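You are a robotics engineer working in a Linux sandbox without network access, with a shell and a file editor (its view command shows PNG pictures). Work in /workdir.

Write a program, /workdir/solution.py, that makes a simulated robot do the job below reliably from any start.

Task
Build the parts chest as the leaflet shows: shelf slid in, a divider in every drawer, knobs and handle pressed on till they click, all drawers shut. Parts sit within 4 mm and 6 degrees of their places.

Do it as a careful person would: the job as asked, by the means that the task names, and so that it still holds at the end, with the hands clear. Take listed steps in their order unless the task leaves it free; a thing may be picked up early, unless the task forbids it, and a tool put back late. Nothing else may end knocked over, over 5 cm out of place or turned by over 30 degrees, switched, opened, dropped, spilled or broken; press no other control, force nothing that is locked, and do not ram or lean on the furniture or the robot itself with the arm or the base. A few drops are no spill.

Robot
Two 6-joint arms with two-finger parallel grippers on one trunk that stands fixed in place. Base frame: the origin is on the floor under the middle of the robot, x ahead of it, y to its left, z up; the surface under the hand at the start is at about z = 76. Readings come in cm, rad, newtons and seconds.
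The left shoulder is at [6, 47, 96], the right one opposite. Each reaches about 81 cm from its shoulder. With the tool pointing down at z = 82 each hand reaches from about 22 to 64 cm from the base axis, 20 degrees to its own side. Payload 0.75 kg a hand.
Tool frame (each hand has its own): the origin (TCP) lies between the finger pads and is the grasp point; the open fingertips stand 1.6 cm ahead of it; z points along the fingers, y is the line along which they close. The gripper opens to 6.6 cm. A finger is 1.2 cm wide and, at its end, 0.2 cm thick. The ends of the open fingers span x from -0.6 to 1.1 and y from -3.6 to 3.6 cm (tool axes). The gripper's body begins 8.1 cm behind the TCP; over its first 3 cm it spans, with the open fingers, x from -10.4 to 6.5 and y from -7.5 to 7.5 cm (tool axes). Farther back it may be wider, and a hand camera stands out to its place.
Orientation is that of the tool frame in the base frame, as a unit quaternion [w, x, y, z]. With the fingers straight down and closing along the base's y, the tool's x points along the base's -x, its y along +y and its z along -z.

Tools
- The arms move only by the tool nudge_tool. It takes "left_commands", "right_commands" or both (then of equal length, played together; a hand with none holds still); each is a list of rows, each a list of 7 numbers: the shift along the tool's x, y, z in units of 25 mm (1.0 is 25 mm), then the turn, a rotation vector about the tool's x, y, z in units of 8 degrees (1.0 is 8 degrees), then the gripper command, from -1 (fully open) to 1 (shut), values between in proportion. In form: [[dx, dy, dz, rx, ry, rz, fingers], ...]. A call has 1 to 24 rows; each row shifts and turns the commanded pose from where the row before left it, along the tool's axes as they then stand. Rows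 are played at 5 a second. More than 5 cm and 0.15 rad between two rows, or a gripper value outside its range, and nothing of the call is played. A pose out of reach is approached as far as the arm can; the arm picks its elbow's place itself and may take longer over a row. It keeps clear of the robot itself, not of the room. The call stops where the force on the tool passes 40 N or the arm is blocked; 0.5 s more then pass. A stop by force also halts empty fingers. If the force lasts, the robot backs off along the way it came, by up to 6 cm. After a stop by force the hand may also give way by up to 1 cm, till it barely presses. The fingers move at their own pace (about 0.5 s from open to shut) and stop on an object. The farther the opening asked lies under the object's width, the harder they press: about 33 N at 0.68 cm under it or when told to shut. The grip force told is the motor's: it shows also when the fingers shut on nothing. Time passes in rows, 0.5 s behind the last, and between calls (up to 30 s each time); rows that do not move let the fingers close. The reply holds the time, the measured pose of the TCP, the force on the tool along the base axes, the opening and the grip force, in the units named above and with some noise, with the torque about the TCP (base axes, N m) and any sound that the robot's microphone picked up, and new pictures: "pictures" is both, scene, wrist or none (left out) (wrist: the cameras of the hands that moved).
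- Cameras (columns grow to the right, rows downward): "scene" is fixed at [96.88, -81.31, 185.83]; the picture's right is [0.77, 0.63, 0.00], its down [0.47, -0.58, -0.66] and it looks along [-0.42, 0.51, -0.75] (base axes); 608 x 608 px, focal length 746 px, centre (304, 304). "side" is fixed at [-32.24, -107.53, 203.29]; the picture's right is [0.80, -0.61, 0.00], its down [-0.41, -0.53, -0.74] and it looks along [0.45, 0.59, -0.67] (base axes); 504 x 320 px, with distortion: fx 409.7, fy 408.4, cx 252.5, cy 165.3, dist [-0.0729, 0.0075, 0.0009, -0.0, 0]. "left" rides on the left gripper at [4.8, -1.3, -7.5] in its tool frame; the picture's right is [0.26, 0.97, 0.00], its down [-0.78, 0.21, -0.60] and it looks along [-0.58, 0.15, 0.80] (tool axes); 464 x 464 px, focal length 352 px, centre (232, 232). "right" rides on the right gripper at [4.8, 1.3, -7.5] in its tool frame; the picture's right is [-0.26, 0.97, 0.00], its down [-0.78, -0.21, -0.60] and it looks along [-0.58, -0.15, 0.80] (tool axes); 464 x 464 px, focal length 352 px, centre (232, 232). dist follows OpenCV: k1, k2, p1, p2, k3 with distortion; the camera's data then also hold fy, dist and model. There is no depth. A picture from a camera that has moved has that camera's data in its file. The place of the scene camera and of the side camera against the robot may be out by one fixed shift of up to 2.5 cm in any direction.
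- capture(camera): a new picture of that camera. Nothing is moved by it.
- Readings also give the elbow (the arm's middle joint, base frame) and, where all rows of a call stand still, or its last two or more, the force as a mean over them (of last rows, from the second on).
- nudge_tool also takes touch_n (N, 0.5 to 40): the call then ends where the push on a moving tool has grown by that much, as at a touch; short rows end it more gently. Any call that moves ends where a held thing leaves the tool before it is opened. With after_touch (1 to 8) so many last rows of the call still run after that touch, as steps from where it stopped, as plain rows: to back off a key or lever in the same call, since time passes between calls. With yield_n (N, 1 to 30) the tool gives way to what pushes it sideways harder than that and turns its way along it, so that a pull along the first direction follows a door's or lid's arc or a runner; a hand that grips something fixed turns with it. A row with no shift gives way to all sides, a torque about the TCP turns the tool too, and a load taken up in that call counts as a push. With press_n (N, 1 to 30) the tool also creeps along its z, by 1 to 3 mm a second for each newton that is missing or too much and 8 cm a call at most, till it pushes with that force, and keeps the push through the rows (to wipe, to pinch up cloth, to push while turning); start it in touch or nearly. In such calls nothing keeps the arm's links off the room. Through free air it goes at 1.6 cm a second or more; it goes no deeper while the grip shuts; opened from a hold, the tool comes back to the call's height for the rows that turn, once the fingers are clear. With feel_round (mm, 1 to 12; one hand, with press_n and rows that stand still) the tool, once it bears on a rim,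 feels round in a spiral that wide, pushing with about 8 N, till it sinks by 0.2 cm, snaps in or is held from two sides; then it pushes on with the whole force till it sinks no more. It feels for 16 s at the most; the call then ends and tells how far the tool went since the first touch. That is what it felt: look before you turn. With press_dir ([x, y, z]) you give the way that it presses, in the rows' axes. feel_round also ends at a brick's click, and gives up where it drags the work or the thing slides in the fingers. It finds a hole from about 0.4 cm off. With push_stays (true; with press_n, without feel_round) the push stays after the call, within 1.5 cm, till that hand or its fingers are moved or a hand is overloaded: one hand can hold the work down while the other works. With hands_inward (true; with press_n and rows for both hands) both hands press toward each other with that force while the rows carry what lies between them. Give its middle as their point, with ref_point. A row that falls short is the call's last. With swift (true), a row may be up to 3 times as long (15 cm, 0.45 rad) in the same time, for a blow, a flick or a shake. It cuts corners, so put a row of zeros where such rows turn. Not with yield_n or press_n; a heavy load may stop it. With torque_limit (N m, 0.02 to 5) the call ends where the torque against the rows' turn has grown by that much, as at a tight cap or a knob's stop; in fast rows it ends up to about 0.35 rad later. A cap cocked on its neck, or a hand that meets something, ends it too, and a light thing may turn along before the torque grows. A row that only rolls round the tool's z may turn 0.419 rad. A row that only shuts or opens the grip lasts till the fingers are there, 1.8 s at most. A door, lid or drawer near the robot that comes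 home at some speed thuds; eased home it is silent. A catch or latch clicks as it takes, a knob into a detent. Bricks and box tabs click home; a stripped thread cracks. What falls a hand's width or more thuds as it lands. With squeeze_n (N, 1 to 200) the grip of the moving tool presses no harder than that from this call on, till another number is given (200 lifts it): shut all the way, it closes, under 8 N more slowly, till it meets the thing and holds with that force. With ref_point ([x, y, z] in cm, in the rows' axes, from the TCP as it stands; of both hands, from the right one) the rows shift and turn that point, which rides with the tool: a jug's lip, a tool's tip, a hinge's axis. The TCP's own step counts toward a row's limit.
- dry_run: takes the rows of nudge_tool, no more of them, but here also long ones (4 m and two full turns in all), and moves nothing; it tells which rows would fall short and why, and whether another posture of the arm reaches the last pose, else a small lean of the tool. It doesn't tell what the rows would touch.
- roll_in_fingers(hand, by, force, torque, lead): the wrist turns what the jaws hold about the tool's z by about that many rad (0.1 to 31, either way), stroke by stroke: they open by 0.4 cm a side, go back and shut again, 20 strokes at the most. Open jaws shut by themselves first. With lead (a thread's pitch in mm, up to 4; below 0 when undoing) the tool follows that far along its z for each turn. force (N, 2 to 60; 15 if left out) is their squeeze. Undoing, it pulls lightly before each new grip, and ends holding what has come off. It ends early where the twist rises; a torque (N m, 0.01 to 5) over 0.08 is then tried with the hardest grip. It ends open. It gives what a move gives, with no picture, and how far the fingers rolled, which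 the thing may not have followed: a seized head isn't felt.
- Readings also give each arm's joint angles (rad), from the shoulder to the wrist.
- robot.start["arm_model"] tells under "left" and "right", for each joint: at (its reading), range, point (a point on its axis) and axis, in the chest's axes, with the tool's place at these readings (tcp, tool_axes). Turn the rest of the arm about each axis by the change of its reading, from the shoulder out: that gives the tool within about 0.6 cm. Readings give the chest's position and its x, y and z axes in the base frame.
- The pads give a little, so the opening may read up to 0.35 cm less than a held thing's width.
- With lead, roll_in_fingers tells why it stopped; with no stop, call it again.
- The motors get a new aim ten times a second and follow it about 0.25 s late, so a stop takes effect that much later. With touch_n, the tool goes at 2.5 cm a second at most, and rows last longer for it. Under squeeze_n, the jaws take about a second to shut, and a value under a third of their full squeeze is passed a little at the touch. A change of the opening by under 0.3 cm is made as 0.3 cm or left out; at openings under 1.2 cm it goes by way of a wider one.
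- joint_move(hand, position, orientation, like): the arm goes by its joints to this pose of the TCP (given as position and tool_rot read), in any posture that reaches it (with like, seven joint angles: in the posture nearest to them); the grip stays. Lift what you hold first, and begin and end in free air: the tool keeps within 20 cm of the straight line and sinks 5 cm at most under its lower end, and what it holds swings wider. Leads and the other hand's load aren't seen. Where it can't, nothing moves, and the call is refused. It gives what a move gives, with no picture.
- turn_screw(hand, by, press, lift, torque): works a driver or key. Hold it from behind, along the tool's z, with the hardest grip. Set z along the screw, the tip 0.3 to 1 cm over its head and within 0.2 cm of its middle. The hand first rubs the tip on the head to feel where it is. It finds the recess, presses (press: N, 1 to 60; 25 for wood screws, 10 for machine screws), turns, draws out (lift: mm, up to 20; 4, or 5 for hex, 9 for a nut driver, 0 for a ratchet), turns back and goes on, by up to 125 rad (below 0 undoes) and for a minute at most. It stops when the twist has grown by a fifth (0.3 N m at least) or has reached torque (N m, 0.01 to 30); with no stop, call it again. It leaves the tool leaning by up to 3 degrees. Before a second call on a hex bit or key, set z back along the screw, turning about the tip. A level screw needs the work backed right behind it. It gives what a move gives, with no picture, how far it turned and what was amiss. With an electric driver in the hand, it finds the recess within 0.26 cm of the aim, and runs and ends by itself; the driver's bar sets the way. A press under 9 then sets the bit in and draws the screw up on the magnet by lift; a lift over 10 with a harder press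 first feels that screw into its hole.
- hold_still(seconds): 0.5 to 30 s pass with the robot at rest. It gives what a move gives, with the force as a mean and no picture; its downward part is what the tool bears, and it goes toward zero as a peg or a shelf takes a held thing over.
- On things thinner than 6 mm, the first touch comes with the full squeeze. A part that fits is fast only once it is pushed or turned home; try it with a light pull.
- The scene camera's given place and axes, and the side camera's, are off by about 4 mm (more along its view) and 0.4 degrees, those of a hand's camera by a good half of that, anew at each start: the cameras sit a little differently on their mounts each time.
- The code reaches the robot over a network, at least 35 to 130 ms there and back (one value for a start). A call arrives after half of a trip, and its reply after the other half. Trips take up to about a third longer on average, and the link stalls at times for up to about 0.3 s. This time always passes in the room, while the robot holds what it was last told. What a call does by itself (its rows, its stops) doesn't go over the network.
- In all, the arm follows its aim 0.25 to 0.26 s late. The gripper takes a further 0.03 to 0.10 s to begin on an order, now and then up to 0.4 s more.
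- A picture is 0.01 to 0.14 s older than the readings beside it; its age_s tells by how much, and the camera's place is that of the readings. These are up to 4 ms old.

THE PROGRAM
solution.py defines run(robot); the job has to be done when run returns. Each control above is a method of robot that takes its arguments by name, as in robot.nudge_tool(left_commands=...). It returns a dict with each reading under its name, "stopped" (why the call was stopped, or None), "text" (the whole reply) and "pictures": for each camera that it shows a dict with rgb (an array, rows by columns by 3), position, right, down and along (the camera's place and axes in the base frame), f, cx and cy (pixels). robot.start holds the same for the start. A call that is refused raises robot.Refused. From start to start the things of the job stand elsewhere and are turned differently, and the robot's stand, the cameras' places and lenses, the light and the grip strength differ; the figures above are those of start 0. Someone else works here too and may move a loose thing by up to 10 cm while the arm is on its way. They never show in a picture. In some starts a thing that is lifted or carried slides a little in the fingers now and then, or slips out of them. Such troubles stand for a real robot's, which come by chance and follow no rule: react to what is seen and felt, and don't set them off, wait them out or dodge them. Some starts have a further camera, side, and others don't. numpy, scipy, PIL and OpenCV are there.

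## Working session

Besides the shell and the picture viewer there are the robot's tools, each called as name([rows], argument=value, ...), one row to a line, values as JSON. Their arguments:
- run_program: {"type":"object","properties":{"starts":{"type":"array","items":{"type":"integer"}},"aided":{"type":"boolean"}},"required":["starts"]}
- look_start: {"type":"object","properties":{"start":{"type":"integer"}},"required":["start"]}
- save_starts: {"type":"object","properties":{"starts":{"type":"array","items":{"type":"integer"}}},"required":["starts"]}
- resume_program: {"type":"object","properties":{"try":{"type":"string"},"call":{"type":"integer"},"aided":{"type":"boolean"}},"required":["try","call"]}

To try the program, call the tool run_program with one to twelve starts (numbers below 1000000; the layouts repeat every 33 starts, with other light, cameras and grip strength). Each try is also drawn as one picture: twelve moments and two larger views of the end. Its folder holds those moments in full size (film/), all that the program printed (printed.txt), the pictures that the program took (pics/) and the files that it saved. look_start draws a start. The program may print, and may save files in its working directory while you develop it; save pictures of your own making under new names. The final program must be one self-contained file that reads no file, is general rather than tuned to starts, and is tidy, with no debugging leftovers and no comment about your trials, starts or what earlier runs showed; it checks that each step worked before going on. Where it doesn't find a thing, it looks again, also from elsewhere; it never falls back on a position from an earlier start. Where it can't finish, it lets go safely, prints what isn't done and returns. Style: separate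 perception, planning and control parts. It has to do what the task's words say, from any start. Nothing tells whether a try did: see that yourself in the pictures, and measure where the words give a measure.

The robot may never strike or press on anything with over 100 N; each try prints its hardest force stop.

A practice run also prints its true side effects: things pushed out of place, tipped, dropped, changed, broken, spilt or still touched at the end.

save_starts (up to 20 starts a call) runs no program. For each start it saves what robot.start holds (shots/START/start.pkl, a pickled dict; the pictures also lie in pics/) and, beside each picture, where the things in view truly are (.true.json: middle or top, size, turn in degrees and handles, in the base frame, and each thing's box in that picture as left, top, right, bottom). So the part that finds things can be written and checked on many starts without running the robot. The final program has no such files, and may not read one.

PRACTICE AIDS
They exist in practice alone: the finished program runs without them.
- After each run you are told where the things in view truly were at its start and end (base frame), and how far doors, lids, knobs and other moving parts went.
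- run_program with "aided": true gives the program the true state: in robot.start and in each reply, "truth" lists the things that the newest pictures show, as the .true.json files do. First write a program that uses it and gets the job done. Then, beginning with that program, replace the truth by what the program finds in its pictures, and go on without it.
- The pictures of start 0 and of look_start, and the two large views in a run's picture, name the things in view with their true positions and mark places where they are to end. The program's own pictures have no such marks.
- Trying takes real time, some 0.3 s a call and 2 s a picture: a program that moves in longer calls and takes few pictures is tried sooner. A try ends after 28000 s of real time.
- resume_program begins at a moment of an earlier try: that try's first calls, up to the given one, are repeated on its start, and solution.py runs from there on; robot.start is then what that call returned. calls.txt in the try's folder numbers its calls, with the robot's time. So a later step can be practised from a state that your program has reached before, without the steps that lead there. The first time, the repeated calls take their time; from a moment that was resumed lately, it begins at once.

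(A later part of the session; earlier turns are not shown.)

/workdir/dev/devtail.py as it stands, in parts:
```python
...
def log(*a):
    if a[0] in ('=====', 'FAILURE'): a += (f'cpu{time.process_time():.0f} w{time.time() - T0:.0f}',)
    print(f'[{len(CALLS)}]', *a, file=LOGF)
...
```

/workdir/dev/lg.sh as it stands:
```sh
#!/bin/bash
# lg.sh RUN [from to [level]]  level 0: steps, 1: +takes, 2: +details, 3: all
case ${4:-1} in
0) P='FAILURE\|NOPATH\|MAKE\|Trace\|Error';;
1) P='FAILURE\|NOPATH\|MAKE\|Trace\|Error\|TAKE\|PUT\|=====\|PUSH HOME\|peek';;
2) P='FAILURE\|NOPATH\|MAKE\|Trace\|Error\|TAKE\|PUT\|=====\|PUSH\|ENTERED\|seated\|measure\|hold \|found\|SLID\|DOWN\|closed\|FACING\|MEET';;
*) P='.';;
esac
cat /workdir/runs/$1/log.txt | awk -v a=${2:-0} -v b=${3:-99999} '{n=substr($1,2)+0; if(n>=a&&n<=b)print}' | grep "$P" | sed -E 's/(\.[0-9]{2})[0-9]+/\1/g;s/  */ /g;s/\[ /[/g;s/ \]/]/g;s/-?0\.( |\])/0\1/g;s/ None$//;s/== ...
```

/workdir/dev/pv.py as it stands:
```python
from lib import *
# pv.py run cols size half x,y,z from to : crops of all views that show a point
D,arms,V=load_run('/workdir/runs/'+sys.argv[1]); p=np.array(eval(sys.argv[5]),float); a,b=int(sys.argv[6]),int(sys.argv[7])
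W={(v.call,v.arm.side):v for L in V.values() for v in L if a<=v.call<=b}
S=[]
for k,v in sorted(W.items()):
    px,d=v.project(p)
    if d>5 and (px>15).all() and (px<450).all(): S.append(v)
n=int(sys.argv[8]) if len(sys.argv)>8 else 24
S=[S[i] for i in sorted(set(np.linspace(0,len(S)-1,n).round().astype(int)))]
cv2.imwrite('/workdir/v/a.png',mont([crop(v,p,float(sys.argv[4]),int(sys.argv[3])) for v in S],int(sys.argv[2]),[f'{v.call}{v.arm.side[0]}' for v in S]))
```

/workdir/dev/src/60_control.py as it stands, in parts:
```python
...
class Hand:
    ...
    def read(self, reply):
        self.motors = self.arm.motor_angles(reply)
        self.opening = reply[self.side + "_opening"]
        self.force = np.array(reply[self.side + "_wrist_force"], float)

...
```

View /workdir/v/a.png

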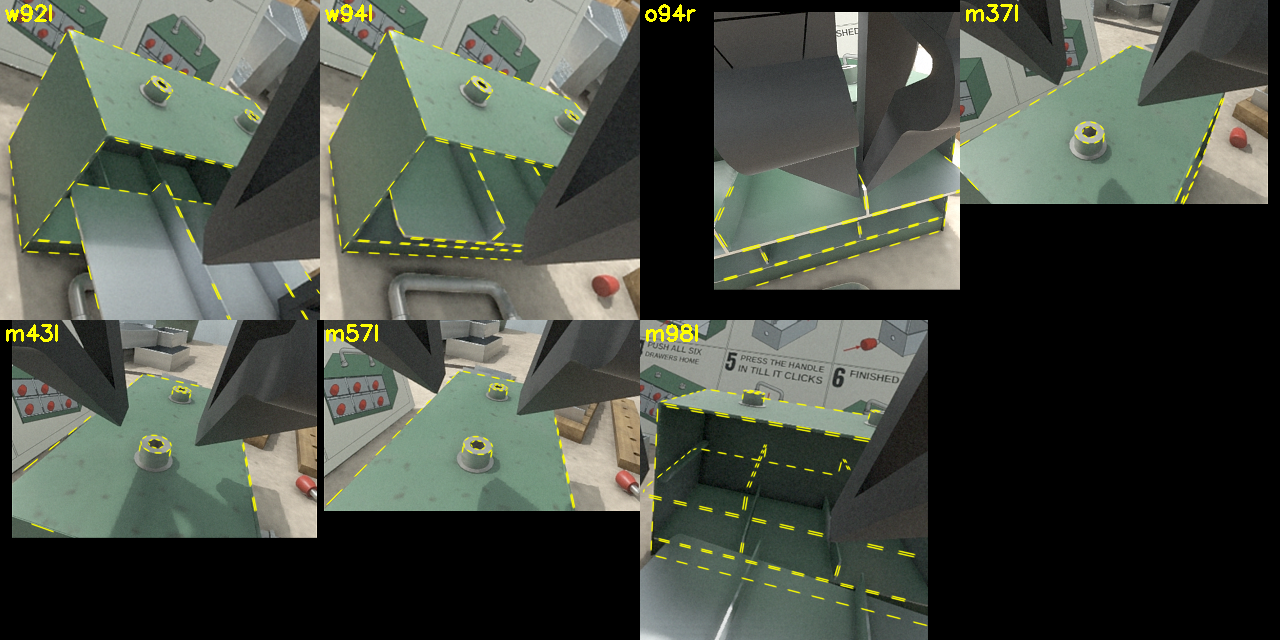

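```bash
cd /workdir/dev; for r in ../runs/02[0-3]_*; do python3 - $r <<'E'
import sys,re
L=open(sys.argv[1]+'/log.txt').read().splitlines(); t=None
for i,l in enumerate(L):
    if 'TAKE shelf' in l: t=l
    elif 'TAKE' in l: t=None
    if 'SLID' in l and t:
        n=[x for x in L[i:i+12] if 'seated' in x]
        print(sys.argv[1][8:],re.sub(' +',' ',t[t.index('shelf')+6:].split('] [')[0][:36]),re.sub(' +',' ',l[l.index('SLID'):][:28]),re.sub(' +',' ',n[0].split('shelf')[1]) if n else '')
E
done; python3 pv.py 023_start4 3 430 4.5 52,12.5,81.5 75 101 3
```

```text
020_start27 right [-2.7 -2.79 0.59] 0 40 0 [ 6 SLID [-2.38 0.13 0.11] -2.  [-2.43 -0.11 0.09 0. -0. 0.03] 0.98 53 [-2.34 -0.16 0.02]
020_start4 right [-2.7 -2.79 0.48] 0 25 0 [ 6 SLID [-2.71 -0.09 0.07] -2.  [-3.24 -0.04 0.09 -0.01 -0.02 2.55] 0.83 51 [-3.25 0.03 0.02]
021_start1 right [-2.7 -2.79 0.48] 0 25 0 [ 6 SLID [-2.61 -0.09 0.09] -2.  [-2.71 -0.12 0.09 0. -0. 0.39] 0.95 55 [-2.67 -0.06 0.02]
021_start27 right [-2.7 -2.79 0.59] 0 40 0 [ 6 SLID [-2.53 0.08 0.11] -2.  [-2.71 -0.12 0.09 0. -0. 0.51] 1.0 52 [-2.64 -0.18 0.02]
021_start4 right [-2.7 -2.79 0.59] 0 40 0 [ 6 SLID [-2.49 -0.03 0.08] -2.  [-2.48 -0.07 0.09 0. 0. -0.33] 0.88 51 [-2.45 -0.08 0.02]
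022_start1 right [-2.7 -2.79 0.48] 0 25 0 [ 6 SLID [-2.55 -0.08 0.06] -2.  [-2.59 -0.11 0.08 0. -0. 0.36] 0.92 56 [-2.47 -0.08 0.02]
022_start10 right [-2.7 -2.79 0.48] 0 25 0 [ 6 SLID [-2.44 -0.08 0.16] -2.  [-2.64 -0.11 0.11 0. 0. 0.06] 0.87 52 [-2.55 -0.08 0.02]
022_start11 right [-2.7 -2.79 0.48] 0 25 0 [ 6 SLID [-2.37 -0.09 0.14] -2.  [-2.62 -0.1 0.13 0. -0. 0.26] 0.98 52 [-2.56 -0.17 0.02]
022_start15 right [-2.7 -2.79 0.88] 0 25 24 [  SLID [-2.8 0.02 0.09] -2.  [-2.82 -0.1 0.11 -0. 0. -0.1 ] 0.91 56 [-2.81 -0.12 0.02]
022_start27 right [-2.7 -2.79 0.59] 0 40 0 [ 6 SLID [-2.55 -0. 0.09] -2.  [-2.56 -0.11 0.09 0. -0. 0.26] 1.0 54 [-2.44 -0.17 0.02]
022_start4 right [-2.7 -2.79 0.59] 0 40 0 [ 6 SLID [-2.31 0.13 0.02] -2.  [-2.44 -0.02 0.08 0. 0. -0. ] 0.89 52 [-2.43 0.02 0.02]
023_start14 right [-2.7 -2.79 0.59] 0 40 0 [ 6 SLID [-2.19 0.13 0.29] -2.  [-2.07 -0.17 -0.12 0. -0. 0.58] 0.95 56 [-2.35 -0.1 0.02]
023_start15 right [-2.7 -2.79 0.88] 0 25 24 [  SLID [-2.73 -0.04 -0.02] -2.  [-2.78 -0.04 0.12 -0. -0. -0.22] 0.93 56 [-2.71 -0.14 0.02]
023_start17 right [-2.7 -2.79 0.59] 0 40 0 [ 6 SLID [-2.52 0.08 0.07] -2.  [-2.58 -0.08 0.12 0. 0. 0.45] 0.9 51 [-2.52 -0.04 0.02]
023_start2 right [-2.7 -2.79 0.86] 0 40 16 [  SLID [-2.76 -0.01 0.06] -2.  [-2.81 -0.03 0.12 -0. 0. -0.31] 0.96 53 [-2.76 -0.11 0.02]
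023_start30 right [-2.7 -2.79 0.48] 0 25 0 [ 6 SLID [-2.69 -0.1 0.04] -2.  [-2.77 -0.1 0.04 0. 0. 0.64] 0.91 56 [-2.79 -0.07 0.02]
023_start4 right [-2.7 -2.79 0.48] 0 25 0 [ 6 SLID [-2.63 -0.09 0.04] -2.  [-0.26 0.05 0.09 -0. -0. 0.23] 0.5 54 [-9.08 -0.48 -4.18]
023_start4 right [-2.7 -2.79 0.59] 0 40 0 [ 4 SLID [-2.51 -0.04 -0.04] -2.  [-2.79 -0.12 0.12 0. 0. -0.11] 0.9 50 [-2.67 -0.13 0.02]
023_start9 right [-2.7 2.79 0.48] 0 25 0 [ 6 SLID [-2.67 -0.11 0.1 ] -2.  [-2.81 -0.07 0.13 0. 0. 0.19] 0.94 60 [-2.75 -0.15 0.02]
```

View /workdir/v/a.png

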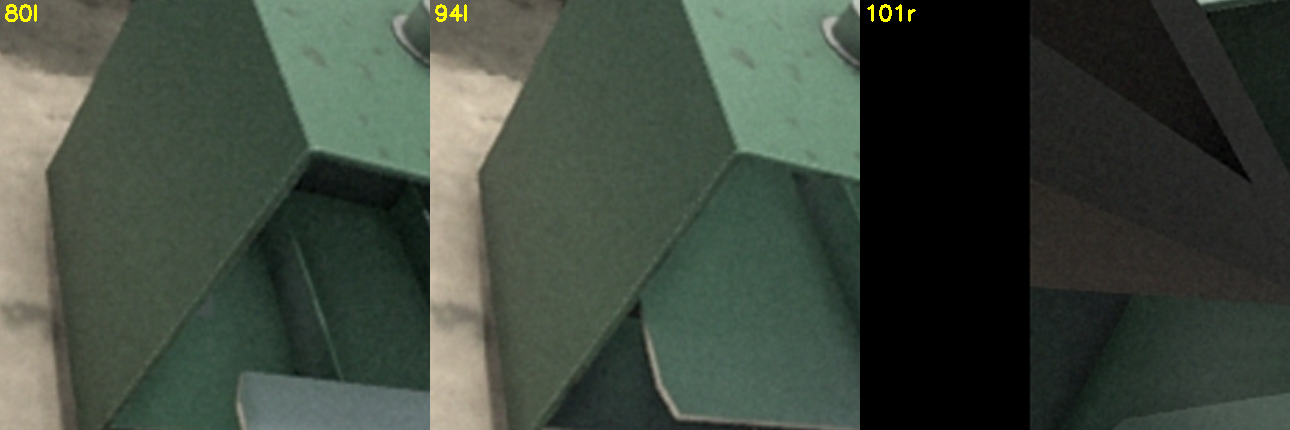

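```bash
cd /workdir/dev; W=150 ./lg.sh 023_start9 436 516 2 | grep -v "closed\|confirm"; grep "found \(rest\|shelf\|case\)" ../runs/023_start9/log.txt | head -4 | cut -c1-100; echo; W=150 ./lg.sh 023_start2 812 1110 2 | grep "case\|shelf\|FAIL\|MAKE" | grep -v "closed\|confirm"; grep "rest" ../runs/023_start2/log.txt | head -4 | cut -c1-100
```

```text
437 measure drawer [49.7 49.96 75.99 119.82 0.07] [0.01 0.02 -0.01 0.01 0.07 -0.03] 0.84 77
437 MAKE ROOM for drawer case
437 TAKE case right [0 -4. 10.07] 90 20 0.0 [49.82 -11.85 75.87 1.46 0.21]
439 measure case [49.65 -11.88 75.93 1.04 0.03] [-0.17 -0.03 0.07 -0.19 0.14 -0.42] 0.86 53
444 measure case [49.66 -11.9 75.94 1.04 0.09] [0.01 -0.02 0.08 -0.18 0.21 0] 0.89 52
453 hold case [-0.06 -0.2 -0.12 -1.41 0.11 0.49] 0.89 41 1
453 PUT case [67.55 -46. 76. -120 0]
456 hold case [0.37 -1.5 -0.63 -8.41 -1.61 -1.09] 0.77 40 1
460 measure case [68.97 -47.17 76.08 -124.29 0.45] [0.9 0.75 0.08 -0.44 0.09 -4.9] 0.57 55
460 FAILURE the case is not where it was fit_divider>shift>make_room>shift>carry>put>measure cpu33 w480
483 found case [67.35 -46.65 76. -120.47 0] [1.24 -0.92 0 0 0 -1.07]
483 found rest [60.8 -43.45 76. 5. 0]
485 = pushing a shelf home cpu35 w525
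485 TAKE case right [0 -4. 10.07] 90 20 0.0 [67.35 -46.65 76. -120.47 0]
486 measure case [67.39 -46.28 76.06 -126.17 0.12] [-0.34 -0.16 0.06 -0.09 -0.07 -5.7] 0.44 49
486 FAILURE the case is not where it was push_home>shift>carry>take>close_on>measure cpu36 w528
510 found case [67.22 -46.94 76. 57.35 0] [0.31 0.03 0 0 0 177.82]
512 = pushing a shelf home cpu38 w572
512 PUSH HOME shelf right 0 36 0.0 0.29
513 measure case [66.88 -46.82 76.13 52.15 0.04] [-0.08 0.36 0.13 0 -0.04 -5.2] 0.46 95
513 seated shelf [0.02 0.04 0.01 0 0 -0.04] 0.22 53 [0.21 -0.18 0.02]
513 PUSH HOME shelf right 0 45 0.0 0.91
514 measure case [66.99 -47.16 76.26 51.62 0.18] [-0.2 -0.3 0.26 -0.12 -0.13 -0.53] 0.53 82
514 FAILURE the case is not where it was push_home>gauge>measure cpu38 w576
[20] found case [ 54.93 -20.37  76.     5.56   0.  ] None
[20] found shelf [ 61.64 -43.58  77.57   2.62   1.69] None
[483] found case [  67.35  -46.65   76.   -120.47    0.  ] [ 1.24 -0.92  0.    0.    0.   -1.07]
[483] found rest [ 60.8  -43.45  76.     5.     0.  ] None

814 MAKE ROOM for knob case
814 TAKE case right [0 -4. 10.19] 60 35 0.0 [59.11 -3.34 75.89 2.72 0.07]
816 measure case [59.17 -3.3 75.79 2.6 0.05] [0.07 0.03 -0.1 0.05 -0.11 -0.12] 0.91 84
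819 measure case [59.13 -3.3 75.79 2.54 0.09] [-0.05 0 -0.1 0.1 0.02 -0.06] 0.93 77
822 hold case [0.28 -0.19 0.04 -0.51 -0.74 -2.75] 0.7 53 1
822 PUT case [66.25 -52. 76. -105. 0]
825 hold case [0.64 0.64 0.19 4.12 -2.21 -4.01] 0.77 51 1
829 measure case [66.53 -52.02 75.89 -106.29 0.34] [-0.03 0.09 -0.11 0.17 0.3 -1.12] 0.9 65
950 = pushing a shelf home cpu54 w1039
950 TAKE case right [0 -4. 10.07] 90 20 0.0 [66.53 -52.02 76. -106.29 0]
952 measure case [66.56 -52.16 75.84 -106.76 0.13] [0.12 0.07 -0.16 0.06 0.12 -0.47] 0.91 58
955 measure case [66.51 -52.15 75.88 -106.81 0.1] [0.01 -0.05 -0.12 0.02 0.1 -0.05] 0.84 55
963 hold case [-0.14 -0.19 -0.07 -1.01 0.56 0.98] 0.84 45 1
963 PUT case [66.25 -52. 76. -60 0]
964 hold case [-0.03 -1.2 -0.42 -6.44 0 0.51] 0.92 40 1
968 measure case [66.71 -51.88 76.01 -52.04 0.18] [-0.05 -0.34 0.01 0.18 0.05 7.67] 0.58 61
968 PUSH HOME shelf right 0 36 0.0 0.0
970 measure case [67.06 -52.98 75.29 -51.52 0.51] [1.09 -0.4 -0.71 0.3 0.41 0.51] 0.69 81
970 seated shelf [-0.39 -0.22 0.4 0.01 0 -0.94] 0.74 52 [-0.41 0.03 -0.08]
978 PUSH HOME shelf right 0 36 0.0 0.0
979 measure case [66.93 -53.22 76.21 -51.84 0.06] [0.1 -0.25 0.21 -0.01 -0.06 -0.32] 0.55 82
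979 seated shelf [-0.86 0.09 -0.02 0 0 -0.27] 0.73 51 [-0.21 0.12 0.02]
984 PUSH HOME shelf right 0 36 0.0 0.0
985 measure case [67.11 -53.31 76.16 -51.23 0.03] [0.18 0.08 0.16 -0.02 0.02 0.61] 0.61 79
985 seated shelf [-0.86 0.02 -0.01 0 0 -0.1] 0.72 52 [-0.21 0.13 0.02]
989 PUSH HOME shelf right 0 36 0.0 0.0
990 measure case [67.2 -53.61 76.2 -49.89 0.17] [0.29 -0.12 0.2 -0.06 -0.16 1.35] 0.6 79
990 seated shelf [-0.85 0.01 -0.09 0 0 0.36] 0.66 52 [-0.19 -0.01 0.02]
994 PUSH HOME shelf right 0 36 0.0 0.0
995 measure case [67.3 -53.77 76.1 -48.74 0.03] [0.19 -0.02 0.1 -0.03 0 1.14] 0.6 79
995 seated shelf [-1.07 -0.16 -0.02 0 0 0.31] 0.72 51 [-0.4 -0.1 -0.08]
999 FAILURE the shelf does not go home push_home cpu56 w1077
1024 = pushing a shelf home cpu58 w1114
1024 PUSH HOME shelf right 0 36 0.0 0.0
1025 measure case [67.01 -53.76 75.6 -46.3 0.2] [0.81 -0.06 -0.4 0.12 -0.16 -0.35] 0.6 88
1025 FAILURE the case is not where it was push_home>gauge>measure cpu58 w1116
1053 found case [69.28 -54.18 76. 150.23 0] [2.68 1.29 0 0 0 -163.83]
1054 = pushing a shelf home cpu61 w1159
1054 TAKE case right [0 4. 10.07] 240 20 0.0 [69.28 -54.18 76. 150.23 0]
1055 measure case [69.53 -54.02 76.15 151.39 0.36] [-0.14 -0.26 0.15 0.32 0.17 1.16] 0.87 53
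1060 measure case [69.48 -54.06 76.16 151.39 0.44] [0.02 0.06 0.16 0.44 0.04 0] 0.86 49
1066 hold case [0.14 0.6 -0.19 3.65 -2.94 -5.27] 0.8 39 1
1066 PUT case [52.25 -54. 76. 75. 0]
1068 hold case [0.26 0.96 -0.46 5.53 -2.47 -2.08] 0.73 38 1
1072 measure case [52.45 -53.85 75.91 74.71 0.03] [0.07 0.21 -0.09 -0.01 0.03 -0.18] 0.98 50
1072 PUSH HOME shelf right 0 36 0.0 0.0
1075 measure case [52.5 -53.91 75.96 74.11 0.1] [-0.05 -0.07 -0.04 -0.05 0.09 -0.6] 0.7 95
1075 seated shelf [0.37 0.04 0.07 0 0 -0.08] 0.19 46 [0.36 0.01 0.02]
1075 PUSH HOME shelf right 0 36 0.0 0.04
1076 measure case [52.34 -53.85 75.93 74.72 0.34] [0.01 0.17 -0.07 0.34 -0.01 0.6] 0.69 76
1076 seated shelf [0 -0.01 0.02 0 0.01 0.87] 0.22 50 [0.36 0.01 0.02]
1076 PUSH HOME shelf right 0 45 0.0 0.9
1077 measure case [52.49 -53.84 75.89 73.84 0.11] [0.05 -0.13 -0.11 0 -0.11 -0.88] 0.67 90
1077 seated shelf [-0.22 -0.02 -0.03 0 0 -0.12] 0.16 62 [0.36 0.01 0.02]
1077 FAILURE the shelf does not go home push_home cpu62 w1185
1108 = fitting a shelf cpu67 w1236
1108 FAILURE no shelf is found fit_shelf>loose cpu67 w1236
[20] found rest [ 63.25 -36.1   76.    -5.     0.  ] None
[1022] confirm rest [ 0.   -0.26  0.    0.    0.   -2.59] 0.21 146
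[1022] found rest [ 65.35 -62.7   76.   -15.     0.  ] [  4.41 -26.32   0.     0.     0.   -10.  ]
[1048] confirm rest [ 0.12 -0.21  0.    0.    0.   -1.45] 0.57 99
```

```bash
cd /workdir/dev; wc -l src/*
```

```text
    17 src/00_head.py
   115 src/10_geometry.py
   125 src/20_kinematics.py
   185 src/25_shapes.py
   194 src/30_views.py
   201 src/40_edges.py
   264 src/45_finding.py
   120 src/47_stock.py
    50 src/48_closeup.py
    67 src/50_relief.py
    90 src/52_grips.py
   262 src/55_routes.py
   129 src/57_fittings.py
    95 src/58_stations.py
   207 src/60_control.py
   320 src/70_skills.py
   142 src/75_docking.py
   267 src/80_job.py
  2850 total
```

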